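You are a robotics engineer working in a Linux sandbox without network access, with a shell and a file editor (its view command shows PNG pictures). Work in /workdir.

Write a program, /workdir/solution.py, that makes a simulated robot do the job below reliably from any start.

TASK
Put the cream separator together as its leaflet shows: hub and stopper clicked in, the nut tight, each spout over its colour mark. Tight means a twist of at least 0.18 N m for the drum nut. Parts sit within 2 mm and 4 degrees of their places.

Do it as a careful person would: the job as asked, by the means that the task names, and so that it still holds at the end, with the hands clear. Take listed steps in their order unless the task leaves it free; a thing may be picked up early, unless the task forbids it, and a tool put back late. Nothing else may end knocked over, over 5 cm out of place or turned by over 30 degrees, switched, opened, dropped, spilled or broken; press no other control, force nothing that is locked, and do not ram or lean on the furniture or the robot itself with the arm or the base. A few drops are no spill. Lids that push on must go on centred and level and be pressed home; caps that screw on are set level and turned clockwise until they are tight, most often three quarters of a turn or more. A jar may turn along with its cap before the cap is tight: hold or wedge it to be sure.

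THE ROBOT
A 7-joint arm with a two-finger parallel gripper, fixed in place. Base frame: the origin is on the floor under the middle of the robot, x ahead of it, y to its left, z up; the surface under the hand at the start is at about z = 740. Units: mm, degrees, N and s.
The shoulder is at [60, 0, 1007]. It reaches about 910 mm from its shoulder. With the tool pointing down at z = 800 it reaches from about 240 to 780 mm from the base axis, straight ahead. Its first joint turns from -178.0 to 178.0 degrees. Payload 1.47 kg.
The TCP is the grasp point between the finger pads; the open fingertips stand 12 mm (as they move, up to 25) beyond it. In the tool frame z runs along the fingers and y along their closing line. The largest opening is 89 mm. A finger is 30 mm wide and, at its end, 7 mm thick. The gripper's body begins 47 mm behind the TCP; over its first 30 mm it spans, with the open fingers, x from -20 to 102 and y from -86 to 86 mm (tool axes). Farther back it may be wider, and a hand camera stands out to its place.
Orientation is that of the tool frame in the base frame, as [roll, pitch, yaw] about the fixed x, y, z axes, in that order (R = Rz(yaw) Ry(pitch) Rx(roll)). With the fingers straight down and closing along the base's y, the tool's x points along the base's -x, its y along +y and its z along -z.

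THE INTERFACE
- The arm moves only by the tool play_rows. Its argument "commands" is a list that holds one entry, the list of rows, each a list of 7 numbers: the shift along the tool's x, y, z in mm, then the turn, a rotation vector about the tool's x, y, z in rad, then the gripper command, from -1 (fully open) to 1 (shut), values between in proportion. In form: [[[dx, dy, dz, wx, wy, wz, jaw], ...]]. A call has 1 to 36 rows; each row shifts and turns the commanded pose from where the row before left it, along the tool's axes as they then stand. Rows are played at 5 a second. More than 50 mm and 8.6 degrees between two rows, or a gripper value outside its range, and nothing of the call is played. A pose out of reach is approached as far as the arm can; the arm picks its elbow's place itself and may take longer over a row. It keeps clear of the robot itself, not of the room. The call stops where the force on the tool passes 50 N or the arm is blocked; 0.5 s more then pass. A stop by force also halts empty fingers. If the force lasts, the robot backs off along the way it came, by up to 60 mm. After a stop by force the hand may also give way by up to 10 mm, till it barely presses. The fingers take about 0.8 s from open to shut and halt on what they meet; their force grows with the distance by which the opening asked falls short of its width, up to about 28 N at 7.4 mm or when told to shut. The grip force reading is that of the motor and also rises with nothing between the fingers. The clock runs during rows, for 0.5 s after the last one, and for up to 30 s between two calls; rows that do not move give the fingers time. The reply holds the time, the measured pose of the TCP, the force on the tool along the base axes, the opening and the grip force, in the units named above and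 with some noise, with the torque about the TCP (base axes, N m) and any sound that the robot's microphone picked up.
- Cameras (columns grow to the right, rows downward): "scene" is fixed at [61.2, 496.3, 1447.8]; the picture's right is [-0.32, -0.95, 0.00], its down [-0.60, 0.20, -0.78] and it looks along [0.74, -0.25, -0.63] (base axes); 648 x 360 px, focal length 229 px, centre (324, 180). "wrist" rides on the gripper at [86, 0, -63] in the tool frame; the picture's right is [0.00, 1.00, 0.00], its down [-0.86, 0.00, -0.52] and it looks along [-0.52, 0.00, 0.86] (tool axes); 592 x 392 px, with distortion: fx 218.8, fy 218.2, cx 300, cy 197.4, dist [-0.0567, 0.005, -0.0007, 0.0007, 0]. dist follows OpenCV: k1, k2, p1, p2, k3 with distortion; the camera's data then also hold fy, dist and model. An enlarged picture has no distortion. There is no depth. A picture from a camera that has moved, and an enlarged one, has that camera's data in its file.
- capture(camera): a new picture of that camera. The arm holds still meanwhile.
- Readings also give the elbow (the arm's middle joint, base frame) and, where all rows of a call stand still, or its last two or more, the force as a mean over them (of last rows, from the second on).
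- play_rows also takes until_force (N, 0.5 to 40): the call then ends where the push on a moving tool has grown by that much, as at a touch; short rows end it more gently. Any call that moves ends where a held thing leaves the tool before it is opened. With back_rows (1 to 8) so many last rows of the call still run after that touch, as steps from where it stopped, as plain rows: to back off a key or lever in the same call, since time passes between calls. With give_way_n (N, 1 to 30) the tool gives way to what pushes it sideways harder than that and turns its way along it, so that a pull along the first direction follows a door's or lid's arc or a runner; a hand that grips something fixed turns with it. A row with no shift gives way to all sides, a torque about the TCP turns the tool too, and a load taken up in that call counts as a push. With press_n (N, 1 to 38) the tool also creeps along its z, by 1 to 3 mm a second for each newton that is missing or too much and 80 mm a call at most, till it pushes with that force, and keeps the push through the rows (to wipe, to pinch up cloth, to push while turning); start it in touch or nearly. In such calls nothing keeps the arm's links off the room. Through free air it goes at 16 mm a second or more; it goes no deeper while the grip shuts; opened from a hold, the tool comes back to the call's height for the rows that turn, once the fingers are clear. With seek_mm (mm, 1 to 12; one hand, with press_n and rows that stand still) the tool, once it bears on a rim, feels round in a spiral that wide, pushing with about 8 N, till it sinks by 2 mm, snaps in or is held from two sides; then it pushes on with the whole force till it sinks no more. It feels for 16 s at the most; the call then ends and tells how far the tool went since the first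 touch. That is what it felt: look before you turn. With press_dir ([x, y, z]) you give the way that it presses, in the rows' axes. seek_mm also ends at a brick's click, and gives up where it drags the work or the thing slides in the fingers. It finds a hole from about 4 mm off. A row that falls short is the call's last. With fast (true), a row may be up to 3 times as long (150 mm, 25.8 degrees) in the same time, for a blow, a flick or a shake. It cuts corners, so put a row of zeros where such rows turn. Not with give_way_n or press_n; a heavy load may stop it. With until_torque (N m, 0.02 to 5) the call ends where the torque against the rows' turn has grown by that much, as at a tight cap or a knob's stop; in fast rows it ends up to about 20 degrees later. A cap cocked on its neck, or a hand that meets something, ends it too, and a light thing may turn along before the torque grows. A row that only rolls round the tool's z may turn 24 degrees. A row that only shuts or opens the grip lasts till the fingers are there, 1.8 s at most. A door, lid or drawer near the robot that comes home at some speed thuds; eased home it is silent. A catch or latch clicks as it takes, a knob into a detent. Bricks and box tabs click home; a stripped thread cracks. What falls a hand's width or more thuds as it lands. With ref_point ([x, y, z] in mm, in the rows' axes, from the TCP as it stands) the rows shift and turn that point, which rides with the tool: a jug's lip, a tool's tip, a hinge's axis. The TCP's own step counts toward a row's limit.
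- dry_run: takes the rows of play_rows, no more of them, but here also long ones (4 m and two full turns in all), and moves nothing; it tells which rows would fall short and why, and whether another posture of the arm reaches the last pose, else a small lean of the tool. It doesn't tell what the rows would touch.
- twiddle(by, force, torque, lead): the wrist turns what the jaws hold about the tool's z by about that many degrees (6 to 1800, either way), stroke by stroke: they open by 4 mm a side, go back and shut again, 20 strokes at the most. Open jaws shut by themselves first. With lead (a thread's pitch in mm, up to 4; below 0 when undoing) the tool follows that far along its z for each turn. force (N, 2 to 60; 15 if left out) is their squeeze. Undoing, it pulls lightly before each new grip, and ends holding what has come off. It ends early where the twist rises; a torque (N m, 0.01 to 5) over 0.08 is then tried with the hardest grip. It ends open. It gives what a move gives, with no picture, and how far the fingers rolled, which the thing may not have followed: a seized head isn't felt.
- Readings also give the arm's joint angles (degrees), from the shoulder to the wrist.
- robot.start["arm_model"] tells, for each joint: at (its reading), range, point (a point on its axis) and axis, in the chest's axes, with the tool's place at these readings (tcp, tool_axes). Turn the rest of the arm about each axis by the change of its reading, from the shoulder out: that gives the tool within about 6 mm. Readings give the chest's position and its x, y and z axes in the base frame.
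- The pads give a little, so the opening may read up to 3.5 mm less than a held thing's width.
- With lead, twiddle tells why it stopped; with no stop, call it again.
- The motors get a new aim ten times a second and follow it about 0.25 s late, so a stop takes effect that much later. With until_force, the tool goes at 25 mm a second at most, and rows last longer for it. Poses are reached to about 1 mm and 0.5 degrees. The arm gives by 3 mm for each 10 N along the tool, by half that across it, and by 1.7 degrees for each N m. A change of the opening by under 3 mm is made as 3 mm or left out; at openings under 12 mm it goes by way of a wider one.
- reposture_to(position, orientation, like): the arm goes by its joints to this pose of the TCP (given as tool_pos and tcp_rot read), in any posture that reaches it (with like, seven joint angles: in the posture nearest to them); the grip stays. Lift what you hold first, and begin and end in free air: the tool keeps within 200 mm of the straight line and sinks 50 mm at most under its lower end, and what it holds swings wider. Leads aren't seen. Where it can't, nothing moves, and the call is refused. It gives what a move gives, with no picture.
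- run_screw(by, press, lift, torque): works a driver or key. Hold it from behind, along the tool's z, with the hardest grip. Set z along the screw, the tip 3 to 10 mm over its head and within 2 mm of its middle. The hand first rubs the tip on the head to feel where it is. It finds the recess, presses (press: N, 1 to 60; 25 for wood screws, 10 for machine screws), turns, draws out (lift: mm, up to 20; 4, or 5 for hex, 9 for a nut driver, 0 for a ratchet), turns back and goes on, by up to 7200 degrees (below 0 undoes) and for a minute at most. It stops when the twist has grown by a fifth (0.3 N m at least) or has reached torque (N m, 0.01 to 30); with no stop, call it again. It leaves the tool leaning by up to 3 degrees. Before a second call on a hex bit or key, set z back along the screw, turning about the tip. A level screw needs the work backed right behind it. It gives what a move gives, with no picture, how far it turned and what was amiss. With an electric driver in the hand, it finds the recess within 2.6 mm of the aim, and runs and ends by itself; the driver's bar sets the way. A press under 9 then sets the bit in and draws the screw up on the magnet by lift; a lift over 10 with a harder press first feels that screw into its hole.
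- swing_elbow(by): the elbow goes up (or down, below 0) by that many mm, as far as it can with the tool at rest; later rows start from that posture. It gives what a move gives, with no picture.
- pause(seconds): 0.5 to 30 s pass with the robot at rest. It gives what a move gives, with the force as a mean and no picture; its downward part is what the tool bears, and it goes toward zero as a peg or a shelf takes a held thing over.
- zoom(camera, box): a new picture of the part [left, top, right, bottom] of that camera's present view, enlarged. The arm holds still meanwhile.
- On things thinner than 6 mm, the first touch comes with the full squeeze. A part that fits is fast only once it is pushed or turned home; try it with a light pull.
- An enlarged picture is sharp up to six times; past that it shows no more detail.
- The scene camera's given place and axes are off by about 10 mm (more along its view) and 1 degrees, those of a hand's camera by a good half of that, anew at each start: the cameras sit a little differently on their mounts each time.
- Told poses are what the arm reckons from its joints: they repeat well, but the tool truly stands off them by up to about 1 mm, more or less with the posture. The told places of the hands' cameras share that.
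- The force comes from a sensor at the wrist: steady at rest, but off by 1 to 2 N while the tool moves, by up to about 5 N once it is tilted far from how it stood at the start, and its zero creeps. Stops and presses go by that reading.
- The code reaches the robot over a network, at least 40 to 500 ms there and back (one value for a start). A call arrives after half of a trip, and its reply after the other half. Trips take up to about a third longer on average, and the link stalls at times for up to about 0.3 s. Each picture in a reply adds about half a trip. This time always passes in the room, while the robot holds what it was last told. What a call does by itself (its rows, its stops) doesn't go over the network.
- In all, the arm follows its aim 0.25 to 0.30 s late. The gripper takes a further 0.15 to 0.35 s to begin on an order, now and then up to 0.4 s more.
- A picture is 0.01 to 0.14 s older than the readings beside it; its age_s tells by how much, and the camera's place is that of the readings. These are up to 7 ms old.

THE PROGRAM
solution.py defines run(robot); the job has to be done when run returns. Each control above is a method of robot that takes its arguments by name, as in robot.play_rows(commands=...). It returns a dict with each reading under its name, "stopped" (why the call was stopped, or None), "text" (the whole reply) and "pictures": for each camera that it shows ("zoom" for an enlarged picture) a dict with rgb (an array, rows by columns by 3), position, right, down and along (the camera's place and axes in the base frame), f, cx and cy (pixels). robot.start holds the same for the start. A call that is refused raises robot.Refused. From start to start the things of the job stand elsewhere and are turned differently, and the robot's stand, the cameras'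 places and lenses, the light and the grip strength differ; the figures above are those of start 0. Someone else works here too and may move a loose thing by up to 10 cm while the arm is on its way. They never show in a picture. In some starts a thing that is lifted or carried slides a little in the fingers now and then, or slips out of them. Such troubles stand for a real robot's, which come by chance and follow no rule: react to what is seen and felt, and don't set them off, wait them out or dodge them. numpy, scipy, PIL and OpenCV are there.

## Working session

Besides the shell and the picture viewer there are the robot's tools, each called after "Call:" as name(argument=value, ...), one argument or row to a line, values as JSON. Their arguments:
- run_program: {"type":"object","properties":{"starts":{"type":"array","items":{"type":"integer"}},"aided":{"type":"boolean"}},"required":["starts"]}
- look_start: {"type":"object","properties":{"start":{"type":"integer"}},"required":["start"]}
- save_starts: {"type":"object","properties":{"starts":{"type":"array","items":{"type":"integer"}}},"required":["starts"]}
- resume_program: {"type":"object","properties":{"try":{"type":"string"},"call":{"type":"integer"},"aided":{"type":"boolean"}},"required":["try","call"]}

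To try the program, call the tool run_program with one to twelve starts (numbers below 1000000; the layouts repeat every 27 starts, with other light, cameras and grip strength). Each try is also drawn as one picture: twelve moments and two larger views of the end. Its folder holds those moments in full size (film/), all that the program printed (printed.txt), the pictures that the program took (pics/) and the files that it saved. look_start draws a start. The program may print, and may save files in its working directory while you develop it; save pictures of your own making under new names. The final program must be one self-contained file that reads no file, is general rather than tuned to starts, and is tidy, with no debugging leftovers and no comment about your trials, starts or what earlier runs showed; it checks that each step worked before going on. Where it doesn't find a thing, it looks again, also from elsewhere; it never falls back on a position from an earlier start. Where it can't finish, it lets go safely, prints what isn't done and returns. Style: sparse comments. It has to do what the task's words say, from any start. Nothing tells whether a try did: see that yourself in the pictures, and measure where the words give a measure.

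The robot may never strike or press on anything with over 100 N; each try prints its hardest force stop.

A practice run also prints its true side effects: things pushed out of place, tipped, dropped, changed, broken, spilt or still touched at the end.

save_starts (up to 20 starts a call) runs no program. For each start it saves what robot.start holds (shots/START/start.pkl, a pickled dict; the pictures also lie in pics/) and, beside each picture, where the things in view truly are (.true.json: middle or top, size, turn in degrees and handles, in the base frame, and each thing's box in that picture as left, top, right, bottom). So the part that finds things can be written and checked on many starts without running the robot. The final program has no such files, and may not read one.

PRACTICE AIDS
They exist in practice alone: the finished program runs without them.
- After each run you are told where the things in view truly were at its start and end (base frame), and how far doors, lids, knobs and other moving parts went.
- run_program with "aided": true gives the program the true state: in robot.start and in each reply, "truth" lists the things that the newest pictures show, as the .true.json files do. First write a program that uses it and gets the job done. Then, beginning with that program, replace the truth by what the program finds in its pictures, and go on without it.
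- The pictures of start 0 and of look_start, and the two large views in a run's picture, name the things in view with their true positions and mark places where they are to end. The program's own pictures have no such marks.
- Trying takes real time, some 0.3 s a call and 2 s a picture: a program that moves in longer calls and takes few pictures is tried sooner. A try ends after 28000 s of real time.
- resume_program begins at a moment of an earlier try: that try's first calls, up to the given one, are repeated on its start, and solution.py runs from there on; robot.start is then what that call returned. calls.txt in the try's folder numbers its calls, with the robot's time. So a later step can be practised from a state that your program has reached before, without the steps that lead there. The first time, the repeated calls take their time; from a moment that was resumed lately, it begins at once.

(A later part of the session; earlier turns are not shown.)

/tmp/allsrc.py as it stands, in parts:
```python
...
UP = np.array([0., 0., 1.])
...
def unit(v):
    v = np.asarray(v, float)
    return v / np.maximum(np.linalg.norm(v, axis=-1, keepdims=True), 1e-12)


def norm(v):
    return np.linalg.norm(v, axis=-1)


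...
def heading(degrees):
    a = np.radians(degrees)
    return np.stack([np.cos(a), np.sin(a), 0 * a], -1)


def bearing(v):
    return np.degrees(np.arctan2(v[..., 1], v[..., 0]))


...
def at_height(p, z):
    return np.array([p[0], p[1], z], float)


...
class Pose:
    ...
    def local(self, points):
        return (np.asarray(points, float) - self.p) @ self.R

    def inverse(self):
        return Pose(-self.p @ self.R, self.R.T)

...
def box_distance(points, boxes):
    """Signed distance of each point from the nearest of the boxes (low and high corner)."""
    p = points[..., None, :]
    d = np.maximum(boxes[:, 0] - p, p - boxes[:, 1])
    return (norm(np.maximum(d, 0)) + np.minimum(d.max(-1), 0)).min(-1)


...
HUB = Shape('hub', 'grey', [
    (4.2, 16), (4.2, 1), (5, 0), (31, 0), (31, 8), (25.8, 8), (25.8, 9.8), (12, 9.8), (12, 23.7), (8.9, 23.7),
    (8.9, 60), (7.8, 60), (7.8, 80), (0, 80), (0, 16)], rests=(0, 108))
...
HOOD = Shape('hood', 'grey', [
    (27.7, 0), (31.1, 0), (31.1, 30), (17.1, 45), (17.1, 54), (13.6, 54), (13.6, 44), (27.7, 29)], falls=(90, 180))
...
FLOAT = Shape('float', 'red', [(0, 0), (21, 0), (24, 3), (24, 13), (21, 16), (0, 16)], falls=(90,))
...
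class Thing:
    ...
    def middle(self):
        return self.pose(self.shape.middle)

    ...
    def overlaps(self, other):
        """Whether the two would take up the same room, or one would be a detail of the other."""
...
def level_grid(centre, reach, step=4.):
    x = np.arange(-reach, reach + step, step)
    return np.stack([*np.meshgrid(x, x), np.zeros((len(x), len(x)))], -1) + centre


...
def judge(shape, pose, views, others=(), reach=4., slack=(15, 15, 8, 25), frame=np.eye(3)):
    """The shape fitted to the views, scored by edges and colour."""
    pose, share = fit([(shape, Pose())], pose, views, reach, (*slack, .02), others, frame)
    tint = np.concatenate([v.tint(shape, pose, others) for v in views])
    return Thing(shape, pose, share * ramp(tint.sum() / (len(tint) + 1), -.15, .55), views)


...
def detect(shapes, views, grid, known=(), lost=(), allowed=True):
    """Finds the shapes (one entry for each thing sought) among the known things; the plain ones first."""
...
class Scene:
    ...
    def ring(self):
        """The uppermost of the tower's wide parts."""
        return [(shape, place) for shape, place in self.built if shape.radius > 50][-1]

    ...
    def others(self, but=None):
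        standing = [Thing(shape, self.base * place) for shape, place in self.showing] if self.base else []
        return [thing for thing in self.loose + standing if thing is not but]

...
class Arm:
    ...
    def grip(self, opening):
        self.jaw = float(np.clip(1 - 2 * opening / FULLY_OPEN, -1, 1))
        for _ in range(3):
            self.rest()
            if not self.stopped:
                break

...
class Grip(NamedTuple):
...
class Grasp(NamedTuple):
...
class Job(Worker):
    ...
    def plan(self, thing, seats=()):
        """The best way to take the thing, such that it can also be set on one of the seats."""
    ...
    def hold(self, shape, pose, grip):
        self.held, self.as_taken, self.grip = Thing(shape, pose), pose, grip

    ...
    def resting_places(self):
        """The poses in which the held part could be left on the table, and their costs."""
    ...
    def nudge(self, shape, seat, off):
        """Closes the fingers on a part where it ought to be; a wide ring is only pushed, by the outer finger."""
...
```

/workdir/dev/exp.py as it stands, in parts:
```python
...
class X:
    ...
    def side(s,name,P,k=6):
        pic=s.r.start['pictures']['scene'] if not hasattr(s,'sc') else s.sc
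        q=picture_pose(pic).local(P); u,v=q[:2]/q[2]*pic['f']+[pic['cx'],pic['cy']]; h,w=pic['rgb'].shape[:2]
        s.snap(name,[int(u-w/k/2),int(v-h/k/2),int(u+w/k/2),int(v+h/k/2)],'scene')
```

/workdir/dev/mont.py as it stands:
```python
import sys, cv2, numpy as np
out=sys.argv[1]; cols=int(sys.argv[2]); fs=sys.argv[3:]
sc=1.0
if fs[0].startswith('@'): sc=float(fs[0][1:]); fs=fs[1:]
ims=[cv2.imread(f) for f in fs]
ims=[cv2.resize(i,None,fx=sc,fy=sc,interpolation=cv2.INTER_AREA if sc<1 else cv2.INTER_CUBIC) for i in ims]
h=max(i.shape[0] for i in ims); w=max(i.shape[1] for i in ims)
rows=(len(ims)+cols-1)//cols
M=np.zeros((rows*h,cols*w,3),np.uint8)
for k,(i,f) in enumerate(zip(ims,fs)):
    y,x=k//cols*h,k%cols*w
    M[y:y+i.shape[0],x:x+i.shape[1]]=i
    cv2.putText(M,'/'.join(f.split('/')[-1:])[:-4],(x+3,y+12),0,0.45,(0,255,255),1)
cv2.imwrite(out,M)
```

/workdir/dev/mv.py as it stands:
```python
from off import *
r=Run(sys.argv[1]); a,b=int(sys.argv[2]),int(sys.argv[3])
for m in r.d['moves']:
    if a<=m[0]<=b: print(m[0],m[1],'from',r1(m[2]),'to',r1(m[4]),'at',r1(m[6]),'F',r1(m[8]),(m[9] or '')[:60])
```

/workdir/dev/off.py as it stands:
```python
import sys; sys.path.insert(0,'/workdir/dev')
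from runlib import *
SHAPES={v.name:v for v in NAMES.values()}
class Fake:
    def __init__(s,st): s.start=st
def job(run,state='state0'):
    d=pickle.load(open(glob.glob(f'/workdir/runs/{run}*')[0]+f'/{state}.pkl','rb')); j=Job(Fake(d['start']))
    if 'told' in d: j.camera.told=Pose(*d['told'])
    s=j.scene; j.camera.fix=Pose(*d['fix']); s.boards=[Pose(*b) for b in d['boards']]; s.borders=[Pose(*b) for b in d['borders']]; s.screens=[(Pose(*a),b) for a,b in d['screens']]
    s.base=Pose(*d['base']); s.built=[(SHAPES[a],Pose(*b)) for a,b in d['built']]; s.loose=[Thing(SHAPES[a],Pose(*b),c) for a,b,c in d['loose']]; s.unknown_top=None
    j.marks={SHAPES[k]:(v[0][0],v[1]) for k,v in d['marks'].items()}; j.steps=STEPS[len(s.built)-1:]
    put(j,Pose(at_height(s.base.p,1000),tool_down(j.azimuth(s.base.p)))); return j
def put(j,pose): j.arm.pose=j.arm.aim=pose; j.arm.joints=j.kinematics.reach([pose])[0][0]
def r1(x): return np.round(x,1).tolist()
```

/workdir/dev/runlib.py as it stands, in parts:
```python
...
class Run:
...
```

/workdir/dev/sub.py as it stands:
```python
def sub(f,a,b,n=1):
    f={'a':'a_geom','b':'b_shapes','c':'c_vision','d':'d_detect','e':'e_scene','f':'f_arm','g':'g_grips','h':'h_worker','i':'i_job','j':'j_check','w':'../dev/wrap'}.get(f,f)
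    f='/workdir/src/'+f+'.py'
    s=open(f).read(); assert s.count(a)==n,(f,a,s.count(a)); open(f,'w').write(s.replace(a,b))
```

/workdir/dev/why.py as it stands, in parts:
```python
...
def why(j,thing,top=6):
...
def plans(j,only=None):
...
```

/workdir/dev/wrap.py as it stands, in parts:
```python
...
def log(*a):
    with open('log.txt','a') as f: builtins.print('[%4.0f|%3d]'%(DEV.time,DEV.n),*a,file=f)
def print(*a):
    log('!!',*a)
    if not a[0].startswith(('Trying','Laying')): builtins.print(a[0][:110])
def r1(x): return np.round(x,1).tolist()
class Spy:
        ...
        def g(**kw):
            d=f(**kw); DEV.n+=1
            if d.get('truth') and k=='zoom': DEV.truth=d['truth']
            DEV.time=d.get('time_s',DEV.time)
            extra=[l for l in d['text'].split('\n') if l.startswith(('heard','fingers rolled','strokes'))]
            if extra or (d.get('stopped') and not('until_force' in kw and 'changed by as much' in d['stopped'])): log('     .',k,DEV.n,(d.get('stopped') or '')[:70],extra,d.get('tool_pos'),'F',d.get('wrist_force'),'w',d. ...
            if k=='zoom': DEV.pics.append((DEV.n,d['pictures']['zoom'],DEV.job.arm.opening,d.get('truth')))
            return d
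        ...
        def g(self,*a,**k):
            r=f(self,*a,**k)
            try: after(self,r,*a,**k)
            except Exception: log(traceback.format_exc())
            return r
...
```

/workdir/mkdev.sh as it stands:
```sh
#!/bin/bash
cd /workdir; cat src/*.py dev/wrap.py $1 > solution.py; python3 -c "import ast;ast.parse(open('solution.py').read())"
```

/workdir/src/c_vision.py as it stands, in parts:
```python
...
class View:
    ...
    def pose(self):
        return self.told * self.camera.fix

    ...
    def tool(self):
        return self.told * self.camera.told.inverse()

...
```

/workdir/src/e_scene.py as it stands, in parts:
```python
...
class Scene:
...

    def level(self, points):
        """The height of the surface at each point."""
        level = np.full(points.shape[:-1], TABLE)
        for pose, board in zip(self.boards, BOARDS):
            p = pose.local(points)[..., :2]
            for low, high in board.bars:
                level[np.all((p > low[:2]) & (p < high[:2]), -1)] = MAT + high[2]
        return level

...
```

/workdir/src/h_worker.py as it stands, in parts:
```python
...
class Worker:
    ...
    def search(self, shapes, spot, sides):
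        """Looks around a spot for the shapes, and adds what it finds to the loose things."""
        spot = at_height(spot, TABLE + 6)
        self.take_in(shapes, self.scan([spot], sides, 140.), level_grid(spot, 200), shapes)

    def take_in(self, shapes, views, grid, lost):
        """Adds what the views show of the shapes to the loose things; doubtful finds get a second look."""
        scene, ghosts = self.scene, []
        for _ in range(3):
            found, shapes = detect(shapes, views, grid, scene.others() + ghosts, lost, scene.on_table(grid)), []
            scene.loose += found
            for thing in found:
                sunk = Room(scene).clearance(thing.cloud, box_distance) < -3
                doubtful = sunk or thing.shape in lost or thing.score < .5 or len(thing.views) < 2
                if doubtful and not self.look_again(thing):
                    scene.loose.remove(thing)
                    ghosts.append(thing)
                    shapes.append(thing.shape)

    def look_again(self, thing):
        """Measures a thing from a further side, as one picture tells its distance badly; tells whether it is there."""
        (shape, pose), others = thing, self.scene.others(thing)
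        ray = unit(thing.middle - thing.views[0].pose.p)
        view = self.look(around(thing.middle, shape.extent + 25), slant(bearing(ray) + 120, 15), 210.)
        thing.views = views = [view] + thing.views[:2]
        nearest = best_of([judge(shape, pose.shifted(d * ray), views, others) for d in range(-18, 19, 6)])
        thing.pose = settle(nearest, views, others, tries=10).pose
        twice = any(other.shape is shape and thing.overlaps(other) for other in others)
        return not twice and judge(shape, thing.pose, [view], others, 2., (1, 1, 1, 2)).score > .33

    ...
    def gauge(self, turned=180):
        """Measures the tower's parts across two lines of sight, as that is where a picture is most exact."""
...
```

```bash
cd /workdir && ls runs/068_start30/o*again* | head -20; python3 dev/mont.py /tmp/m.png 3 @0.5 runs/068_start30/o144_again* runs/068_start30/o146_again* runs/068_start30/o378_again* runs/068_start30/o485_again* runs/068_start30/o602_again* runs/068_start30/o424_again*; cat > /tmp/t.py <<'EOF'
from off import *
import re,os
# all look_again outcomes: real vs ghost
rows=[]
for d in sorted(glob.glob('/workdir/runs/06*')+glob.glob('/workdir/runs/05*')):
    if not os.path.exists(d+'/log.txt'): continue
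    for l in open(d+'/log.txt'):
        m=re.search(r'again (True|False) (.*?) \[(.*?)\] ([\d.]+) ->([\d.]+) err \[(.*?)\] tilt ([\d.]+)/(\d+)',l)
        if m: rows.append((m[2],m[1]=='True',float(m[4]),float(m[5]),norm(np.array(m[6].split(','),float)),float(m[7]),int(m[8]),os.path.basename(d),m[3]))
real=[r for r in rows if r[4]<5]; gh=[r for r in rows if r[4]>=5]
print(len(real),len(gh))
print('real, low second look:'); [print('  ',r) for r in sorted(real,key=lambda r:r[3])[:22]]
print('ghost, high second look:'); [print('  ',r) for r in sorted(gh,key=lambda r:-r[3])[:25]]
EOF
./py /tmp/t.py | cut -c1-150
```

```text
runs/068_start30/o102_again_cone_disc.jpg
runs/068_start30/o105_again_cone_disc.jpg
runs/068_start30/o144_again_cone_disc.jpg
runs/068_start30/o146_again_cone_disc.jpg
runs/068_start30/o148_again_cone_disc.jpg
runs/068_start30/o150_again_cone_disc.jpg
runs/068_start30/o153_again_cone_disc.jpg
runs/068_start30/o155_again_cone_disc.jpg
runs/068_start30/o157_again_cone_disc.jpg
runs/068_start30/o159_again_cone_disc.jpg
runs/068_start30/o197_again_hub.jpg
runs/068_start30/o199_again_cone_disc.jpg
runs/068_start30/o201_again_cone_disc.jpg
runs/068_start30/o203_again_cone_disc.jpg
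runs/068_start30/o205_again_cone_disc.jpg
runs/068_start30/o207_again_cone_disc.jpg
runs/068_start30/o209_again_cone_disc.jpg
runs/068_start30/o212_again_cone_disc.jpg
runs/068_start30/o214_again_cone_disc.jpg
runs/068_start30/o217_again_cone_disc.jpg
98 115
real, low second look:
   ('cone disc', True, 0.44, 0.42, np.float64(0.8), 0.0, 0, '064_start49', '435.0, 333.8, 767.0')
   ('hub', True, 0.65, 0.44, np.float64(1.2369316876852983), 115.3, 115, '068_start30', '395.6, 574.9, 764.4')
   ('cone disc', True, 0.37, 0.53, np.float64(0.6082762530298219), 0.0, 0, '064_start49', '359.9, 197.6, 759.0')
   ('cone disc', True, 0.52, 0.53, np.float64(1.16619037896906), 0.0, 0, '068_start30', '284.4, 457.0, 767.0')
   ('cone disc', True, 0.41, 0.55, np.float64(1.1445523142259597), 21.5, 16, '068_start28', '487.1, 429.1, 756.7')
   ('cone disc', True, 0.41, 0.56, np.float64(1.794435844492636), 22.5, 16, '064_start50', '-17.5, 661.6, 755.9')
   ('cone disc', True, 0.43, 0.59, np.float64(2.634387974463898), 18.7, 19, '065_start35', '29.1, 513.8, 756.3')
   ('cone disc', True, 0.57, 0.6, np.float64(1.16619037896906), 0.0, 0, '068_start30', '284.4, 457.0, 767.0')
   ('cone disc', True, 0.44, 0.61, np.float64(2.2825424421026654), 0.0, 0, '065_start35', '90.0, 588.1, 759.0')
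   ('cone disc', True, 0.54, 0.61, np.float64(0.894427190999916), 0.0, 0, '068_start30', '284.6, 457.2, 767.0')
   ('hub', True, 0.58, 0.61, np.float64(0.9695359714832659), 115.0, 115, '068_start31', '582.2, 97.1, 764.3')
   ('cone disc', True, 0.65, 0.63, np.float64(1.236931687685298), 0.7, 0, '065_start34', '65.7, 639.8, 758.0')
   ('cone disc', True, 0.41, 0.63, np.float64(1.7492855684535902), 0.0, 0, '065_start40', '292.5, 571.9, 759.0')
   ('hub', True, 0.61, 0.63, np.float64(0.9055385138137417), 115.0, 115, '068_start31', '582.3, 97.2, 763.7')
   ('hub', True, 0.6, 0.63, np.float64(1.019803902718557), 115.1, 115, '068_start31', '582.0, 97.0, 763.8')
   ('cone disc', True, 0.43, 0.64, np.float64(1.2206555615733703), 0.0, 0, '065_start33', '637.3, 339.0, 759.0')
   ('cone disc', True, 0.46, 0.64, np.float64(2.0615528128088303), 22.0, 22, '065_start35', '186.5, 366.2, 756.4')
   ('hub', True, 0.58, 0.64, np.float64(0.8485281374238571), 115.1, 115, '068_start31', '582.2, 97.2, 763.8')
   ('hub', True, 0.62, 0.64, np.float64(1.0392304845413265), 115.0, 115, '068_start31', '582.2, 97.0, 764.2')
   ('hub', True, 0.58, 0.64, np.float64(1.118033988749895), 115.0, 115, '068_start31', '582.2, 96.9, 764.0')
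   ('hub', True, 0.59, 0.64, np.float64(0.9273618495495705), 115.1, 115, '068_start31', '582.2, 97.1, 763.9')
   ('nut', True, 0.49, 0.65, np.float64(1.4317821063276355), 0.0, 0, '065_start40', '227.3, 337.6, 756.0')
ghost, high second look:
   ('cone disc', True, 0.4, 0.65, np.float64(556.4483174563474), 102.8, 0, '068_start30', '902.4, 277.4, 736.1')
   ('cone disc', True, 0.37, 0.6, np.float64(534.531813833377), 103.5, 0, '068_start30', '882.5, 296.6, 739.5')
   ('cone disc', True, 0.27, 0.56, np.float64(452.1541440703602), 94.7, 0, '068_start30', '799.3, 380.2, 745.2')
   ('cone disc', True, 0.4, 0.54, np.float64(544.7111069181534), 103.0, 0, '068_start30', '892.3, 285.9, 741.3')
   ('cone disc', False, 0.32, 0.53, np.float64(558.300940353856), 97.0, 0, '068_start30', '908.3, 275.8, 759.9')
   ('cone disc', True, 0.4, 0.52, np.float64(392.5565564348658), 92.8, 0, '068_start30', '719.8, 459.6, 743.5')
   ('cone disc', True, 0.33, 0.5, np.float64(371.85163708124236), 91.4, 0, '068_start30', '696.2, 474.6, 761.2')
   ('cone disc', True, 0.36, 0.49, np.float64(393.1359179723979), 92.9, 0, '068_start30', '722.7, 455.6, 747.0')
   ('cone disc', True, 0.32, 0.48, np.float64(11.648605066702192), 155.1, 34, '068_start36', '211.8, 569.7, 760.4')
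   ('cone disc', True, 0.33, 0.46, np.float64(474.9142027777228), 99.2, 0, '068_start42', '320.7, 817.0, 761.9')
   ('cone disc', True, 0.42, 0.45, np.float64(247.71354424011622), 112.0, 0, '068_start30', '342.8, 798.4, 756.0')
   ('cone disc', True, 0.32, 0.44, np.float64(469.7306568662514), 106.0, 0, '068_start42', '331.2, 809.2, 741.9')
   ('cone disc', True, 0.48, 0.42, np.float64(464.2319463371731), 113.6, 0, '068_start42', '338.1, 807.2, 753.5')
   ('cone disc', True, 0.37, 0.42, np.float64(482.4520390670973), 109.0, 0, '068_start42', '320.9, 823.0, 752.6')
   ('cone disc', True, 0.47, 0.41, np.float64(649.3114660931224), 117.3, 0, '068_start30', '907.8, 274.5, 759.7')
   ('cone disc', True, 0.44, 0.41, np.float64(557.9865679386915), 117.4, 0, '068_start30', '907.9, 274.2, 760.6')
   ('cone disc', True, 0.33, 0.4, np.float64(365.9398174563681), 91.6, 0, '068_start30', '693.9, 476.5, 784.7')
   ('cone disc', True, 0.34, 0.4, np.float64(467.6780409640803), 93.2, 0, '068_start30', '818.5, 362.7, 754.9')
   ('cone disc', True, 0.34, 0.4, np.float64(476.73173798269397), 126.0, 0, '068_start42', '334.5, 817.7, 744.9')
   ('cone disc', True, 0.28, 0.39, np.float64(533.0978240435802), 118.0, 0, '068_start30', '884.8, 297.5, 760.0')
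   ('cone disc', True, 0.35, 0.39, np.float64(477.0537391112242), 125.7, 0, '068_start42', '334.7, 817.7, 743.3')
   ('cone disc', True, 0.42, 0.39, np.float64(489.9731217117935), 109.2, 0, '068_start42', '318.1, 829.0, 746.5')
   ('cone disc', True, 0.28, 0.38, np.float64(373.42491882572597), 102.3, 0, '068_start30', '690.1, 488.6, 754.0')
   ('cone disc', True, 0.33, 0.38, np.float64(460.1611565527886), 109.5, 0, '068_start42', '328.9, 806.8, 782.8')
   ('cone disc', True, 0.34, 0.37, np.float64(478.1361835293372), 125.1, 0, '068_start42', '334.3, 818.6, 742.6')
```

View /tmp/m.png

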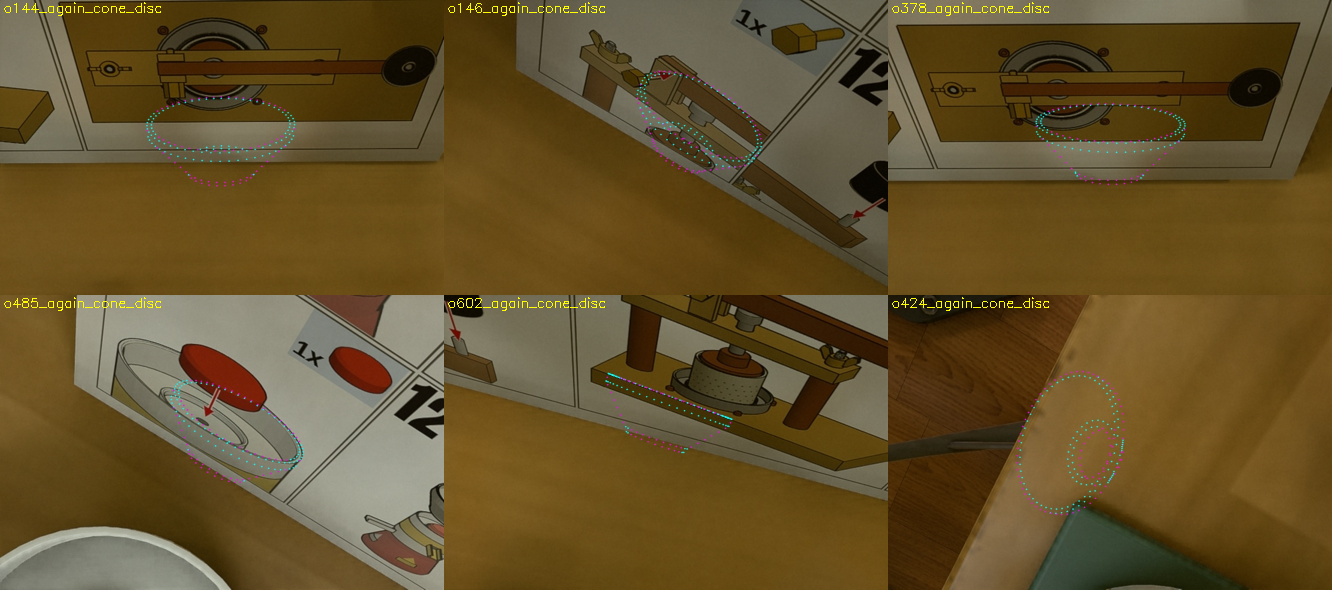

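```bash
cd /workdir && cat > /tmp/t.py <<'EOF'
from off import *
import re,os
G_,R_=[],[]
for d in sorted(glob.glob('/workdir/runs/06*')):
    if not os.path.exists(d+'/state0.pkl'): continue
    j=job(os.path.basename(d)); s=j.scene
    dist=lambda p:min(box_distance(po.local(p),b).min() for po,b in s.screens[:3])
    for l in open(d+'/log.txt'):
        m=re.search(r'again (True|False) (.*?) \[(.*?)\] ([\d.]+) ->([\d.]+) err \[(.*?)\] tilt ([\d.]+)/(\d+)',l)
        if m and norm(np.array(m[6].split(','),float))>5:
            p=np.array([m[3].split(',')],float); G_.append((round(float(dist(p))),float(m[5]),round(s.boards[0].local(p)[0,1])))
    R_+=[(round(float(dist(t.cloud))),round(float(dist(t.middle[None]))),t.shape.name,os.path.basename(d)) for t in s.loose]
print('ghost (dist of middle, second look):',sorted([g for g in G_ if g[1]>.3]))
print('others',sorted([g for g in G_ if g[1]<=.3 and g[0]>12]))
print('real',sorted(R_)[:14])
EOF
./py /tmp/t.py; dev/lg 068_start31 | cut -c1-200 | sed -n 20,75p
```

```text
ghost (dist of middle, second look): [(-10, 0.35, 311), (-8, 0.39, 276), (-8, 0.4, 276), (-8, 0.52, 307), (-7, 0.35, 278), (-7, 0.37, 276), (-7, 0.49, 306), (-7, 0.56, 310), (-5, 0.38, 305), (-5, 0.45, 267), (-4, 0.54, 312), (-3, 0.39, 273), (-3, 0.4, 312), (-3, 0.6, 312), (-2, 0.32, 318), (-2, 0.44, 267), (-1, 0.42, 270), (-1, 0.53, 317), (0, 0.39, 315), (0, 0.41, 315), (0, 0.65, 314), (1, 0.34, 315), (1, 0.41, 315), (1, 0.42, 271), (4, 0.5, 300), (6, 0.36, 308), (7, 0.35, 312), (9, 0.32, 267), (9, 0.36, 267), (9, 0.46, 266), (14, 0.4, 300), (18, 0.38, 264), (241, 0.48, 6)]
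others [(13, 0.12, 298), (16, 0.08, 296), (18, 0.04, 283), (20, 0.05, 282), (21, 0.04, 250), (22, 0.3, 300), (73, 0.1, 166), (173, 0.12, 84), (173, 0.12, 85), (214, 0.12, 54), (257, 0.1, -21), (339, 0.05, -98), (341, 0.11, -84), (349, 0.08, -100), (349, 0.1, -95), (353, 0.07, -104), (366, 0.06, -116), (383, 0.06, -133), (402, 0.04, -142), (403, 0.04, -143), (419, 0.08, -166), (422, 0.07, -166), (422, 0.07, -166), (432, 0.11, -167), (433, 0.1, -168), (450, 0.21, -197), (473, 0.07, -221)]
real [(0, 39, 'hub', '064_start26'), (0, 40, 'hub', '063_start26'), (1, 31, 'hub', '063_start19'), (6, 43, 'hub', '068_start31'), (28, 68, 'hub', '068_start36'), (29, 62, 'hub', '068_start41'), (31, 89, 'float chamber', '068_start30'), (37, 88, 'hub', '061_start15'), (37, 95, 'float chamber', '065_start34'), (41, 77, 'hub', '063_start22'), (41, 77, 'hub', '064_start49'), (42, 99, 'float chamber', '061_start7'), (43, 68, 'cone disc', '061_start15'), (44, 83, 'hub', '065_start35')]
[78] nut [379.4,147.8,753.8] 0.64 err [0.4,-1.2,-0.2] tilt 34.9/34
[78] cone disc [380.6,447.2,754.4] 0.47 err [0.6,-0.8,-0.6] tilt 14.4/15
[78] cone disc [530.1,471.8,755.5] 0.45 err [0.1,-0.2,-0.5] tilt 16.4/16
[78] plan hub cost 2.6 w 18 lean 96 tool tilt 11 [758.0,121.1,769.6]
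[82] confirm hub moved 0.4 0.60 err [0.4,-1.4,0.4] tilt 107.3/108
[86] gripped w 17.6 reach 14 short -0.7
[88] . play_rows 88 stopped in row 8: the held thing left the tool; the commanded pose is [] [653.6,111.5,896.4] F [0.0,0.2,-0.3] w 0.0 
[90] !! Trying again: the hub slipped out of the fingers.
[97] again True hub [582.0,97.4,763.5] 0.64 ->0.65 err [-0.0,-0.6,-0.5] tilt 115.4/115
[97] search ['hub'] [('hub',[582.0,97.4,763.5],'0.64','err [-0.0,-0.6,-0.5] tilt 115.4/115')]
[97] plan hub None
[97] plan hub None
[97] plan cone disc cost 0.7 w 50 lean 0 tool tilt 0 [533.9,164.4,776.6]
[100] confirm cone disc moved 0.2 0.80 err [0.1,-0.6,-0.0] tilt 0.0/0
[104] gripped w 48.1 reach 6 short -2.9
[106] held 0.78 shift [-0.3,0.0,0.6] turn 0.1 err [-0.5,-0.4,-1.0] tilt 0.1/0
[111] laid [653.9,162.5,829.3] tool tilt 0
[111] plan hub None
[111] plan hub None
[111] !! Trying again: there is no way to take the hub.
[118] again True hub [582.2,97.2,763.8] 0.58 ->0.64 err [0.2,-0.8,-0.2] tilt 115.1/115
[118] search ['hub'] [('hub',[582.2,97.2,763.8],'0.58','err [0.2,-0.8,-0.2] tilt 115.1/115')]
[118] plan hub None
[118] plan hub None
[118] !! Trying again: there is no way to take the hub.
[124] again True hub [582.2,97.1,764.3] 0.58 ->0.61 err [0.2,-0.9,0.3] tilt 115.0/115
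[124] search ['hub'] [('hub',[582.2,97.1,764.3],'0.58','err [0.2,-0.9,0.3] tilt 115.0/115')]
[124] plan hub None
[124] plan hub None
[124] !! Trying again: there is no way to take the hub.
[130] again True hub [582.0,97.2,763.9] 0.60 ->0.65 err [0.0,-0.8,-0.1] tilt 115.1/115
[130] search ['hub'] [('hub',[582.0,97.2,763.9],'0.60','err [0.0,-0.8,-0.1] tilt 115.1/115')]
[130] plan hub None
[130] plan hub None
[130] !! Trying again: there is no way to take the hub.
[136] again True hub [582.2,97.0,764.2] 0.62 ->0.64 err [0.2,-1.0,0.2] tilt 115.0/115
[136] search ['hub'] [('hub',[582.2,97.0,764.2],'0.62','err [0.2,-1.0,0.2] tilt 115.0/115')]
[136] plan hub None
[136] plan hub None
[136] !! Trying again: there is no way to take the hub.
[142] again True hub [582.3,97.2,763.7] 0.61 ->0.63 err [0.3,-0.8,-0.3] tilt 115.0/115
[142] search ['hub'] [('hub',[582.3,97.2,763.7],'0.61','err [0.3,-0.8,-0.3] tilt 115.0/115')]
[142] plan hub None
[142] plan hub None
[142] !! Trying again: there is no way to take the hub.
[148] again True hub [582.2,96.9,764.0] 0.58 ->0.64 err [0.2,-1.1,0.0] tilt 115.0/115
[148] search ['hub'] [('hub',[582.2,96.9,764.0],'0.58','err [0.2,-1.1,0.0] tilt 115.0/115')]
[148] plan hub None
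[148] plan hub None
[148] !! Trying again: there is no way to take the hub.
[154] again True hub [582.3,97.3,763.6] 0.59 ->0.66 err [0.3,-0.7,-0.4] tilt 115.1/115
[154] search ['hub'] [('hub',[582.3,97.3,763.6],'0.59','err [0.3,-0.7,-0.4] tilt 115.1/115')]
[154] plan hub None
[154] plan hub None
[154] !! Trying again: there is no way to take the hub.
[160] again True hub [582.2,97.1,763.9] 0.59 ->0.64 err [0.2,-0.9,-0.1] tilt 115.1/115
```

```bash
cd /workdir && cat > /tmp/e.py <<'EOF'
from sub import sub
sub('e','''    def level(self, points):''','''    def drawn(self, thing):
        """Whether the thing is only a drawing on a leaflet."""
        return any(box_distance(pose.local(thing.middle[None]), box).min() < 11 for pose, box in self.screens[:2])

    def level(self, points):''')
sub('h',"                if doubtful and not self.look_again(thing):","                if scene.drawn(thing) or (doubtful and not self.look_again(thing)) or scene.drawn(thing):")
sub('h',"                if scene.drawn(thing) or (doubtful and not self.look_again(thing)) or scene.drawn(thing):","                if scene.drawn(thing) or (doubtful and not self.look_again(thing)):")
sub('h','''        twice = any(other.shape is shape and thing.overlaps(other) for other in others)
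        return not twice and judge(shape, thing.pose, [view], others, 2., (1, 1, 1, 2)).score > .33''','''        if self.scene.drawn(thing) or any(other.shape is shape and thing.overlaps(other) for other in others):
            return False
        return judge(shape, thing.pose, [view], others, 2., (1, 1, 1, 2)).score > .36''')
EOF
./py /tmp/e.py; python3 dev/mont.py /tmp/m.png 2 @0.8 runs/068_start31/o097_again* runs/068_start31/o118_again*
```

```text
(no output)
```

View /tmp/m.png

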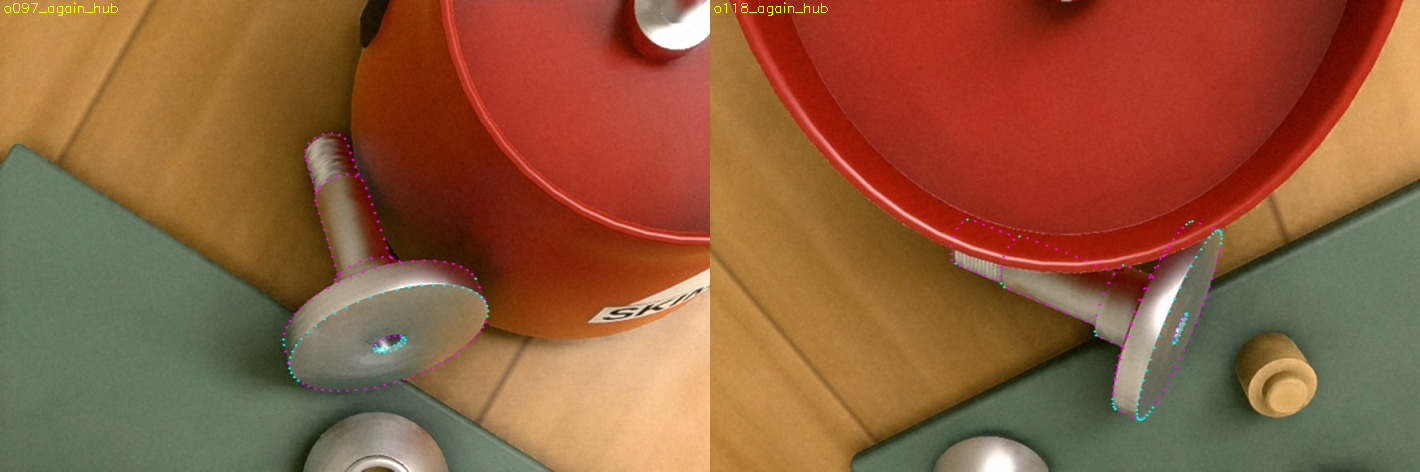

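```bash
cd /workdir && cat > /tmp/e.py <<'EOF'
from sub import sub
sub('g','''ENDS = Grip(0, 35, (6, 4.5), 70.5, 10, 0, 12)
GRIPS = {
    HUB: [Grip(0, 52, (14, 9, 6), 18, 16, 80), Grip(0, 68, (9,), 16, 16, 80, 1), Grip(0, 42, (9, 6), 18, 16, 80, 4)],
''','''# These two close along the axis of a part that lies on its side.
ENDS = Grip(0, 35, (6, 4.5), 70.5, 10, 10, 12)
FLANGE = Grip(25, 4.9, (9, 6), 9.8, 14, 0, 20)
GRIPS = {
    HUB: [Grip(0, 52, (14, 9, 6), 18, 16, 80), Grip(0, 68, (9,), 16, 16, 80, 1), Grip(0, 42, (9, 6), 18, 16, 80, 4),
          FLANGE],
''')
sub('g','''        turns, flips = range(0, 360 if grip.radius else 180, 15), (0, 180)
        if grip is ENDS:
            turns, leans, flips = bearing(up) + np.arange(216, 325, 6), (80, 90, 100) * int(lying), (90, 270)
''','''        turns, flips, axial = range(0, 360 if grip.radius else 180, 15), (0, 180), grip in (ENDS, FLANGE)
        if axial:
            turns, flips = bearing(up) + np.arange(216, 325, 6), (90, 270)
            leans = range(90 - grip.lean, 91 + grip.lean, 10) if lying else ()
''')
sub('g','''            found.append(Grasp(grip, Pose(heading(yaw) * grip.radius + UP * grip.height - R @ pad, R), reach, cost))
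''','''            point = heading(yaw + 90 * axial) * grip.radius + UP * grip.height
            found.append(Grasp(grip, Pose(point - R @ pad, R), reach, cost))
''')
EOF
./py /tmp/e.py; cat > /tmp/t.py <<'EOF'
from why import *
j=job('068_start31'); r=Run('068_start31'); s=j.scene
hub=[t for t in s.loose if t.shape is HUB][0]; s.loose.remove(hub)
vs=[r[n] for n in sorted(r.pics) if 90<n<98]
t=detect([HUB],vs,level_grid(np.array([582,97,746.]),100),s.others(),[HUB])[0]; s.loose.append(t)
why(j,t); plans(j,[HUB]); w,c=j.plan(t); print(r1(w.tool.p),r1(w.tool.R))
j.hold(HUB,w.tool.inverse(),w.grip); s.loose.remove(t); pl,co=j.resting_places(); print(len(pl),co[:3],[p.tilt for p in pl[:3]])
EOF
./py /tmp/t.py; grep -n "" runs/068_start31/calls.txt | sed -n 86,92p | cut -c1-150
```

```text
hub [582.0, 97.4, 763.5] tilt 115 az -53 clear -0.7 near [('cone disc', np.False_)]
1456 ways 1059 reachable 24 free
   gap 8.8 (no arm 8.8, shut 11.2) floor 40.0 own 7.0/-0.0 back 10.5 lean 90 tilt 25 w 9.8 h 4.9 reach 6
   gap 8.8 (no arm 8.8, shut 11.2) floor 40.0 own 7.0/-0.0 back 10.5 lean 90 tilt 25 w 9.8 h 4.9 reach 6
   gap 10.0 (no arm 10.0, shut 12.4) floor 38.9 own 7.0/-0.0 back 19.8 lean 90 tilt 31 w 9.8 h 4.9 reach 6
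   gap 10.0 (no arm 10.0, shut 12.4) floor 38.9 own 7.0/-0.0 back 19.8 lean 90 tilt 31 w 9.8 h 4.9 reach 6
   gap 11.2 (no arm 11.2, shut 14.0) floor 38.0 own 7.0/-0.0 back 23.7 lean 90 tilt 34 w 9.8 h 4.9 reach 6
   gap 11.2 (no arm 11.2, shut 14.0) floor 38.0 own 7.0/-0.0 back 23.7 lean 90 tilt 34 w 9.8 h 4.9 reach 6
   hub tilt 115 None | 23 w9.8 lean 90 reach 9 12.2s
[-40.8, 0.6, 4.9] [[0.0, 0.0, 1.0], [1.0, 0.0, -0.0], [-0.0, 1.0, -0.0]]
684 [6.16589017 6.39344854 6.49413712] [108.0, 108.0, 108.0]
86:86 231.9 s play_rows
87:87 234.4 s play_rows
88:88 237.0 s play_rows
89:89 238.4 s play_rows
90:90 239.9 s play_rows
91:91 241.6 s play_rows
92:92 244.8 s play_rows
```

```bash
cd /workdir && dev/lg 068_start42 225 300 | cut -c1-220 | grep -v "tower True" | head -50; ./py dev/mv.py 068_start42 276 290 | cut -c1-200; echo; dev/lg 068_start28 | grep "gauge\|nudge\|MOUNTED\|!!\|chute\|turned" | tail -42 | cut -c1-190
```

```text
[225] held 0.80 shift [0.1,-0.0,-0.1] turn 0.3 err [0.5,-1.0,-0.4] tilt 0.3/0
[227] lowered True [[-1.3,-0.8,2.8]] F [-0.2,-0.3,0.1] w 49.9
[235] touch 122.0 +1.0
[236] == MOUNTED cone disc 104 call 236
[236] plan cone disc cost 3.9 w 50 lean 8 tool tilt 8 [32.7,609.2,772.4]
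[239] confirm cone disc moved 0.0 0.91 err [0.8,0.1,-0.0] tilt 0.0/0
[243] unfit 50 43.7
[245] !! Trying again: the fingers did not get round the cone disc.
[252] again True cone disc [33.0,616.7,757.1] 0.64 ->0.87 err [1.0,-0.3,-0.9] tilt 22.2/22
[252] search ['cone disc'] [('cone disc',[375.3,645.3,755.4],'0.50','err [0.3,-0.7,0.4] tilt 15.6/16'),('cone disc',[33.0,616.7,757.1],'0.64
[252] plan cone disc cost 10.5 w 50 lean 24 tool tilt 8 [378.2,648.6,770.5]
[255] confirm cone disc moved 0.8 0.76 err [0.2,-0.5,-0.4] tilt 15.7/16
[259] gripped w 49.7 reach 4 short -2.1
[262] held 0.83 shift [-0.2,-0.0,-0.3] turn 1.0 err [0.9,0.0,-0.3] tilt 0.9/1
[264] held 0.82 shift [-0.1,-0.0,0.1] turn 0.1 err [0.4,0.1,-1.1] tilt 0.3/0
[266] lowered True [[-0.2,-0.3,19.7]] F [-0.9,0.3,-0.6] w 49.7
[274] touch 127.0 +0.7
[275] == MOUNTED cone disc 109 call 275
[275] plan cone disc cost 3.6 w 50 lean 12 tool tilt 14 [30.5,616.1,769.7]
[279] confirm cone disc moved 0.2 0.80 err [1.0,-0.4,-0.7] tilt 21.9/22
[283] gripped w 48.4 reach 6 short 0.2
[285] . play_rows 285 stopped in row 19: the held thing left the tool; the commanded pose is ['heard: thud'] [364.7,417.6,952.1] F [-0.2,0.1
[286] . play_rows 286 ['heard: thud'] [364.4,417.7,952.0] F [-0.1,-0.1,-0.2] w 0.0 
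[287] !! Trying again: the cone disc slipped out of the fingers.
[294] again False cone disc [501.3,620.8,748.6] 0.53 ->0.15 err [94.3,263.8,-95.4] tilt 138.1/0
[296] again False cone disc [468.2,663.9,753.3] 0.38 ->0.22 err [61.2,306.9,-90.7] tilt 138.9/0
[298] again False cone disc [468.6,663.4,745.2] 0.38 ->0.21 err [61.6,306.4,-98.8] tilt 138.0/0
[298] search ['cone disc'] []
278 move from [407.8, 357.1, 942.2] to [17.9, 619.1, 823.2] at [18.5, 619.2, 822.8] F [-0.3, -0.2, -0.1] 
280 feel from [18.5, 619.2, 822.8] to [28.9, 616.2, 776.7] at [30.0, 616.8, 776.6] F [-0.2, 0.0, 0.2] 
281 move from [30.0, 616.8, 776.6] to [28.9, 616.2, 776.7] at [29.6, 616.7, 776.7] F [-0.2, 0.0, 0.1] 
282 feel from [29.6, 616.7, 776.7] to [31.1, 615.7, 767.1] at [30.8, 616.1, 769.2] F [-0.2, 0.1, 0.3] stopped in row 9: the force on the tool changed by as much a
285 move from [31.4, 615.1, 810.6] to [404.0, 355.3, 961.9] at [365.4, 417.4, 952.0] F [-0.2, 0.1, -0.2] stopped in row 19: the held thing left the tool; the command
289 move from [365.1, 417.5, 952.0] to [298.7, 459.9, 948.7] at [298.5, 459.8, 948.3] F [0.0, 0.1, -0.2] 

[204] == MOUNTED cone disc 99 call 204
[227] == MOUNTED cone disc 104 call 227
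[252] == MOUNTED cone disc 109 call 252
[275] == MOUNTED cone disc 114 call 275
[284] !! Trying again: the fingers did not get round the long necked disc.
[314] == MOUNTED long necked disc 119 call 314
[340] gauge [(49,39),(-40,39)] err [0.1,0.4,-0.6] t hood -1.1+0.5
[347] nudge 154 [0.0,0.0,96.0]
[352] gauge [(49,39),(-40,39)] err [0.2,0.5,-0.6] t hood -0.3-0.1
[352] == MOUNTED hood 96 call 352
[399] gauge [(49,39),(-40,39)] err [0.3,0.5,-0.6] t hood -0.2+0.1
[406] == MOUNTED nut 150 call 406
[413] gauge [(138,39),(-130,39)] err [-0.5,-0.0,-0.6] hood +0.1+0.4
[438] gauge [(49,39),(-41,39)] err [-0.0,0.6,-0.6] hood +0.0-0.0 skim mi +0.3-0.1
[438] == MOUNTED skim milk spout 90 call 438
[463] gauge [(-40,39),(49,39)] err [0.2,0.7,-0.6] t hood -0.1-0.0 skim mi +0.0-1.5 cream s +0.2-2.0
[479] nudge -84 [0.0,0.0,126.0]
[484] gauge [(-40,39),(49,39)] err [0.1,0.5,-0.6] t hood -0.1+0.1 skim mi -0.1-0.8 cream s -0.1+0.2
[484] == MOUNTED cream spout 126 call 484
[510] gauge [(49,39),(-41,39)] err [-0.1,0.7,-0.6] skim mi -0.0-0.9 cream s +0.1+0.1 float c +0.3+0.3
[510] == MOUNTED float chamber 162 call 510
[533] gauge [(49,39),(-40,39)] err [-0.0,0.8,-0.6] skim mi -0.1-0.8 cream s +0.1+0.2 float c +0.3+0.3 float +0.5+0.0
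[533] == MOUNTED float 171 call 533
[557] gauge [(49,39),(-40,39)] err [-0.1,0.8,-0.6] skim mi +0.0-0.9 cream s +0.1+0.2 float c +0.1+0.5 milk bo -0.5+0.7
[557] == MOUNTED milk bowl 188 call 557
[573] gauge [(-40,39),(49,39)] err [-0.3,0.9,-0.6] skim mi +0.2-0.8 cream s +0.4+0.2 float c +0.3+0.6 milk bo -0.3+0.7
[615] gauge [(49,40),(-55,39)] err [0.0,1.1,-0.6] t skim mi +0.0-1.0 cream s +0.4+0.2 float c +1.2+0.5 milk bo +1.1+0.8 stopper +0.3+0.6
[615] == MOUNTED stopper 198.5 call 615
[620] gauge [(-130,39),(138,39)] err [-0.3,0.3,-0.6] skim mi +0.1-0.6 cream s +0.3+0.3 float c +1.4+1.1 milk bo +1.3+1.5 stopper +1.1+2.1
[620] chute skim milk spout -2.0 err [-0.0,-0.2,-0.7] tilt 0.0/0 yaw -1.2
[620] chute cream spout +2.5 err [0.8,-0.2,-0.7] tilt 0.0/0 yaw 0.4
[639] turned 126.0 +2.5 tool tilt 52
[644] gauge [(-130,40),(138,39)] err [0.0,0.1,-0.6] t skim mi +0.0-0.4 cream s -0.4+1.0 float c +0.9+1.4 milk bo +0.8+1.8 stopper +0.7+2.5
[644] chute skim milk spout -2.0 err [0.6,0.1,-0.7] tilt 0.0/0 yaw -0.2
[644] chute cream spout -1.0 err [-0.1,0.1,-0.7] tilt 0.0/0 yaw -1.1
[648] gauge [(49,39),(-55,39)] err [0.0,0.7,-0.6] t skim mi +0.1-0.5 cream s +0.7+1.3 float c +1.0+1.2 milk bo +0.9+1.5 stopper +0.2+1.3
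[667] nudge 81 [0.0,0.0,198.5]
[672] gauge [(49,39),(-55,39)] err [-0.2,0.8,-0.6] skim mi +0.0-0.5 cream s +0.7+1.4 float c +1.0+1.3 milk bo +0.7+0.6 stopper -0.0+0.3
[677] gauge [(-130,39),(138,39)] err [-0.7,0.2,-0.6] skim mi +0.4-0.6 cream s +0.2+0.8 float c +1.5+1.4 milk bo +1.3+0.8 stopper +1.1+1.4
[677] chute skim milk spout -2.0 err [0.3,0.0,-0.7] tilt 0.0/0 yaw -0.2
[677] chute cream spout -1.0 err [-0.3,-0.1,-0.7] tilt 0.0/0 yaw -1.1
[677] !! Done: the nut bears 0.35 N m; farthest off the axis is the float chamber,by 2.0 mm.
```

```bash
cd /workdir && cat > /tmp/t.py <<'EOF'
from off import *
import re,os
n=0
for d in sorted(glob.glob('/workdir/runs/06*')+glob.glob('/workdir/runs/05*')+glob.glob('/workdir/runs/04[4-9]*')):
    if not os.path.exists(d+'/log.txt'): continue
    L=open(d+'/log.txt').read().split('\n'); n+=any('register' in l for l in L)
    base=None
    for i,l in enumerate(L):
        m=re.search(r'tower True [\d.]+ \[(.*?)\]',l)
        if m: base=np.array(m[1].split(','),float)
        m=re.search(r'the (.*) slipped out',l)
        if m:
            k=[x for x in L[max(i-4,0):i] if 'left the tool' in x]
            p=np.array(re.findall(r'\] \[([-\d., ]+)\] F',k[0])[0].split(','),float) if k else None
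            nxt=[x for x in L[i+1:i+60] if ('again True '+m[1] in x) or ('search_tower' in x and '[(' in x)]
            q=re.search(r'\[([-\d., ]+)\]',nxt[0].split(']',1)[1]) if nxt else None
            t=re.search(r'tilt ([\d.]+)',nxt[0]) if nxt else None
            print(os.path.basename(d),m[1],None if p is None else 'z %d from tower %d'%(p[2]-740,norm((p-base)[:2]) if base is not None else -1),'went %d'%norm((np.array(q[1].split(','),float)-p)[:2]) if q and p is not None and 'again' in nxt[0] else 'tower' if nxt else '?',t[1] if t else '')
print(n,'runs')
EOF
./py /tmp/t.py
```

```text
044_start4 stopper z 102 from tower 327 ? 
055_start10 cone disc z 183 from tower 129 ? 
056_start10 cone disc z 184 from tower -1 ? 
058_start10 cone disc z 98 from tower -1 ? 
061_start16 cone disc z 196 from tower 12 ? 
061_start16 cone disc z 243 from tower 2 ? 
061_start7 nut z 159 from tower 112 ? 
061_start8 milk bowl z 88 from tower 275 ? 
063_start24 hub z 173 from tower 125 ? 
063_start25 cone disc z 124 from tower 265 tower 3.1
063_start26 hub z 70 from tower 196 ? 
063_start26 cone disc z 177 from tower 2 ? 
064_start26 skim milk spout z 102 from tower 255 went 47 0.0
064_start32 hood z 135 from tower 288 went 47 0.2
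064_start50 hub z 83 from tower 250 went 79 107.9
065_start34 cone disc z 115 from tower 336 went 16 0.7
065_start40 float z 230 from tower 2 ? 
068_start29 long necked disc z 143 from tower 224 went 46 0.0
068_start31 hub z 156 from tower 144 went 72 115.4
068_start36 cone disc z 155 from tower 195 went 43 155.1
068_start42 cone disc z 212 from tower 74 went 390 113.6
56 runs
```

```bash
cd /workdir && for d in runs/06[1-8]*; do if grep -q "MOUNTED stopper" $d/log.txt 2>/dev/null; then echo -n "${d#runs/} "; dev/lg ${d#runs/} | grep gauge | tail -1 | sed 's/.*skim mi/S/; s/cream s/C/; s/float c/Ch/; s/milk bo/B/; s/stopper/St/' | tr '\n' ' '; dev/lg ${d#runs/} | grep -c nudge; fi; done; cat runs/068_start28/printed.txt | tail -30 | cut -c1-200; ls runs/068_start28 | grep -v "^o[0-9]\|state"
```

```text
061_start11 S -0.1-0.7 C -0.3+0.7 Ch +0.0+0.9 B -0.6+0.2 St -0.7+0.9 4
061_start15 S +0.2-0.3 C +0.2+0.5 Ch -0.2+0.5 B -1.0-0.2 St -0.9-0.2 2
061_start5 S +0.5-0.5 C +0.1+0.0 Ch -0.5+0.5 B -0.5+1.2 St -1.0+1.6 4
061_start6 S -0.0-0.0 C +0.1+0.2 Ch +0.6+0.5 B -0.1-0.1 St -0.1+0.4 2
061_start7 S -0.3+0.1 C -0.3+0.1 Ch -0.0-0.6 B +0.5-1.0 St +0.3-1.1 3
061_start8 S +0.2+0.6 C +0.6+0.5 Ch +0.7+0.2 B +0.3+0.1 St -0.3+0.4 3
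063_start16 S +0.5+0.2 C +1.9-0.3 Ch +1.5+0.6 B +0.4+0.6 St +0.3+1.1 3
063_start19 S -0.2-0.3 C +0.8-0.2 Ch +0.3-0.1 B +0.5+0.6 St +0.7+0.3 5
063_start21 S +0.2+0.4 C -0.3+0.3 Ch -0.2+1.2 B +0.9+0.7 St +0.3+0.9 2
063_start22 S +0.6+0.2 C +0.3-0.3 Ch +0.1+0.4 B +0.9-0.2 St +0.6+0.0 3
063_start24 S -0.6-0.7 C -0.5-0.0 Ch -0.2+0.3 B +0.2+0.1 St +0.1+0.8 5
063_start25 S -0.1-0.6 C +0.5-0.8 Ch +0.3-0.3 B -0.3-0.1 St -0.2+0.2 9
064_start17 S -0.4+0.1 C -0.4+0.1 Ch +0.0-0.7 B +0.3-0.8 St +0.2-0.5 3
064_start26 S +0.6-0.6 C -1.2+0.9 Ch +0.4+0.4 B +0.2-0.1 St -0.2+0.1 2
064_start32 S +1.0+0.2 C +1.1+0.1 Ch +1.2-0.3 B +1.0-1.1 St +0.6-0.7 3
064_start37 S +0.1-0.1 C +0.7-0.9 Ch -0.2-0.7 B -0.4-0.6 St -0.3+0.1 3
064_start43 S -0.4+0.5 C +0.4-0.2 Ch -0.2-1.2 B +0.1-0.0 St +0.0+0.1 5
064_start49 S +0.1+0.6 C +0.7-0.5 Ch +1.1+0.5 B +1.0+1.1 St +0.9+1.3 3
064_start50 S -0.2-0.2 C +0.5+0.4 Ch +0.3-0.2 B +0.3-0.7 St +0.0-0.6 6
065_start27 S -0.6-0.2 C +0.9-0.3 Ch +0.5-1.2 B +0.9-1.2 St +0.7-0.7 6
065_start33 S -1.1-0.7 C +0.1-0.3 Ch +0.4-1.1 B -0.1-0.5 St -0.2-0.7 8
065_start34 S +0.4-0.5 C +0.4+1.2 Ch +0.5+0.5 B +0.5+0.1 St +0.5+0.1 20
065_start35 S -0.1+0.1 C +1.0+0.6 Ch +1.1+0.0 B +0.4-0.6 St +0.5-0.6 3
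065_start38 S -0.1+0.1 C +0.2+1.5 Ch +0.0+1.5 B +0.1+0.8 St -0.1+0.8 9
065_start40 S +0.7-1.4 C -0.7-0.9 Ch +0.3-0.4 B +0.9-0.6 St +0.4-0.5 9
065_start44 S -0.4-0.0 C -1.1-1.0 Ch -0.4-1.0 B -0.4-0.9 St -0.9-0.2 5
065_start45 S +0.3-0.2 C -0.1-0.3 Ch -0.1-0.5 B +0.4-0.3 St -0.2-0.5 6
068_start28 S +0.4-0.6 C +0.2+0.8 Ch +1.5+1.4 B +1.3+0.8 St +1.1+1.4 3
068_start29 S +0.1+0.2 C +0.1+0.7 Ch +0.8+1.0 B +0.7+0.3 St +0.4+1.1 6
068_start36 S +0.2-1.2 C +0.1-0.1 Ch -0.5-1.0 B -0.6-0.4 St -0.8-0.4 10
068_start39 S -1.0-0.1 C +0.2+0.5 Ch +0.5+1.1 B -0.4+0.7 St -0.3+0.9 3
068_start41 S +0.2+0.1 C +0.3+0.2 Ch -0.2+0.8 B -0.0+0.0 St -0.4+0.5 7
Done: the nut bears 0.35 N m; farthest off the axis is the float chamber, by 2.0 mm.
calls.txt
film
film.png
log.txt
pics
pics.pkl
printed.txt
solution.py
```

```bash
cd /workdir && cat > /tmp/e.py <<'EOF'
from sub import sub
sub('i','''        """Brings a part of the tower onto the housing's axis; tells whether it is near enough."""
        (shape, place), bias = part, np.zeros(3)
        self.gauge()
        for _ in range(5):
            if norm(place.p[:2]) < .9:
                break
            out = unit(place.p * [1, 1, 0])
            self.nudge(shape, self.scene.base(at_height(-bias, place.p[2])), bearing(out))
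            self.gauge()
            bias += .5 * out * (out @ place.p)
        return norm(place.p[:2]) < 1.7
''','''        """Brings a part onto the housing's axis, and by it the rings beneath; tells whether it is near enough."""
        (shape, place), bias = part, np.zeros(3)
        beneath = [at for ring, at in self.scene.built if ring.radius > 50 and shape not in (HOOD, FLOAT)]
        self.gauge()
        for _ in range(5):
            off = max([place.p, *(.62 * at.p for at in beneath)], key=lambda p: norm(p[:2]))
            if norm(off[:2]) < .9:
                break
            out = unit(off * [1, 1, 0])
            aim = np.zeros(3) if off is place.p else -.5 * out
            self.nudge(shape, self.scene.base(at_height(aim - bias, place.p[2])), bearing(out))
            self.gauge()
            bias += .5 * out * (out @ (place.p - aim))
        return norm(place.p[:2]) < 1.7
''')
EOF
./py /tmp/e.py; cat > /tmp/tw.py <<'EOF'
RESUME='/workdir/runs/068_start31/state0.pkl'
CAST=-.024
def tweak(j):
    j.steps=j.steps[:1]; j.aim_spouts=lambda:None
    hub=[t for t in j.scene.loose if t.shape is HUB][0]; j.scene.loose.remove(hub); j.last_seen[HUB]=np.array([600,100,760.])
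EOF
./mkdev.sh /tmp/tw.py
```

```text
(no output)
```

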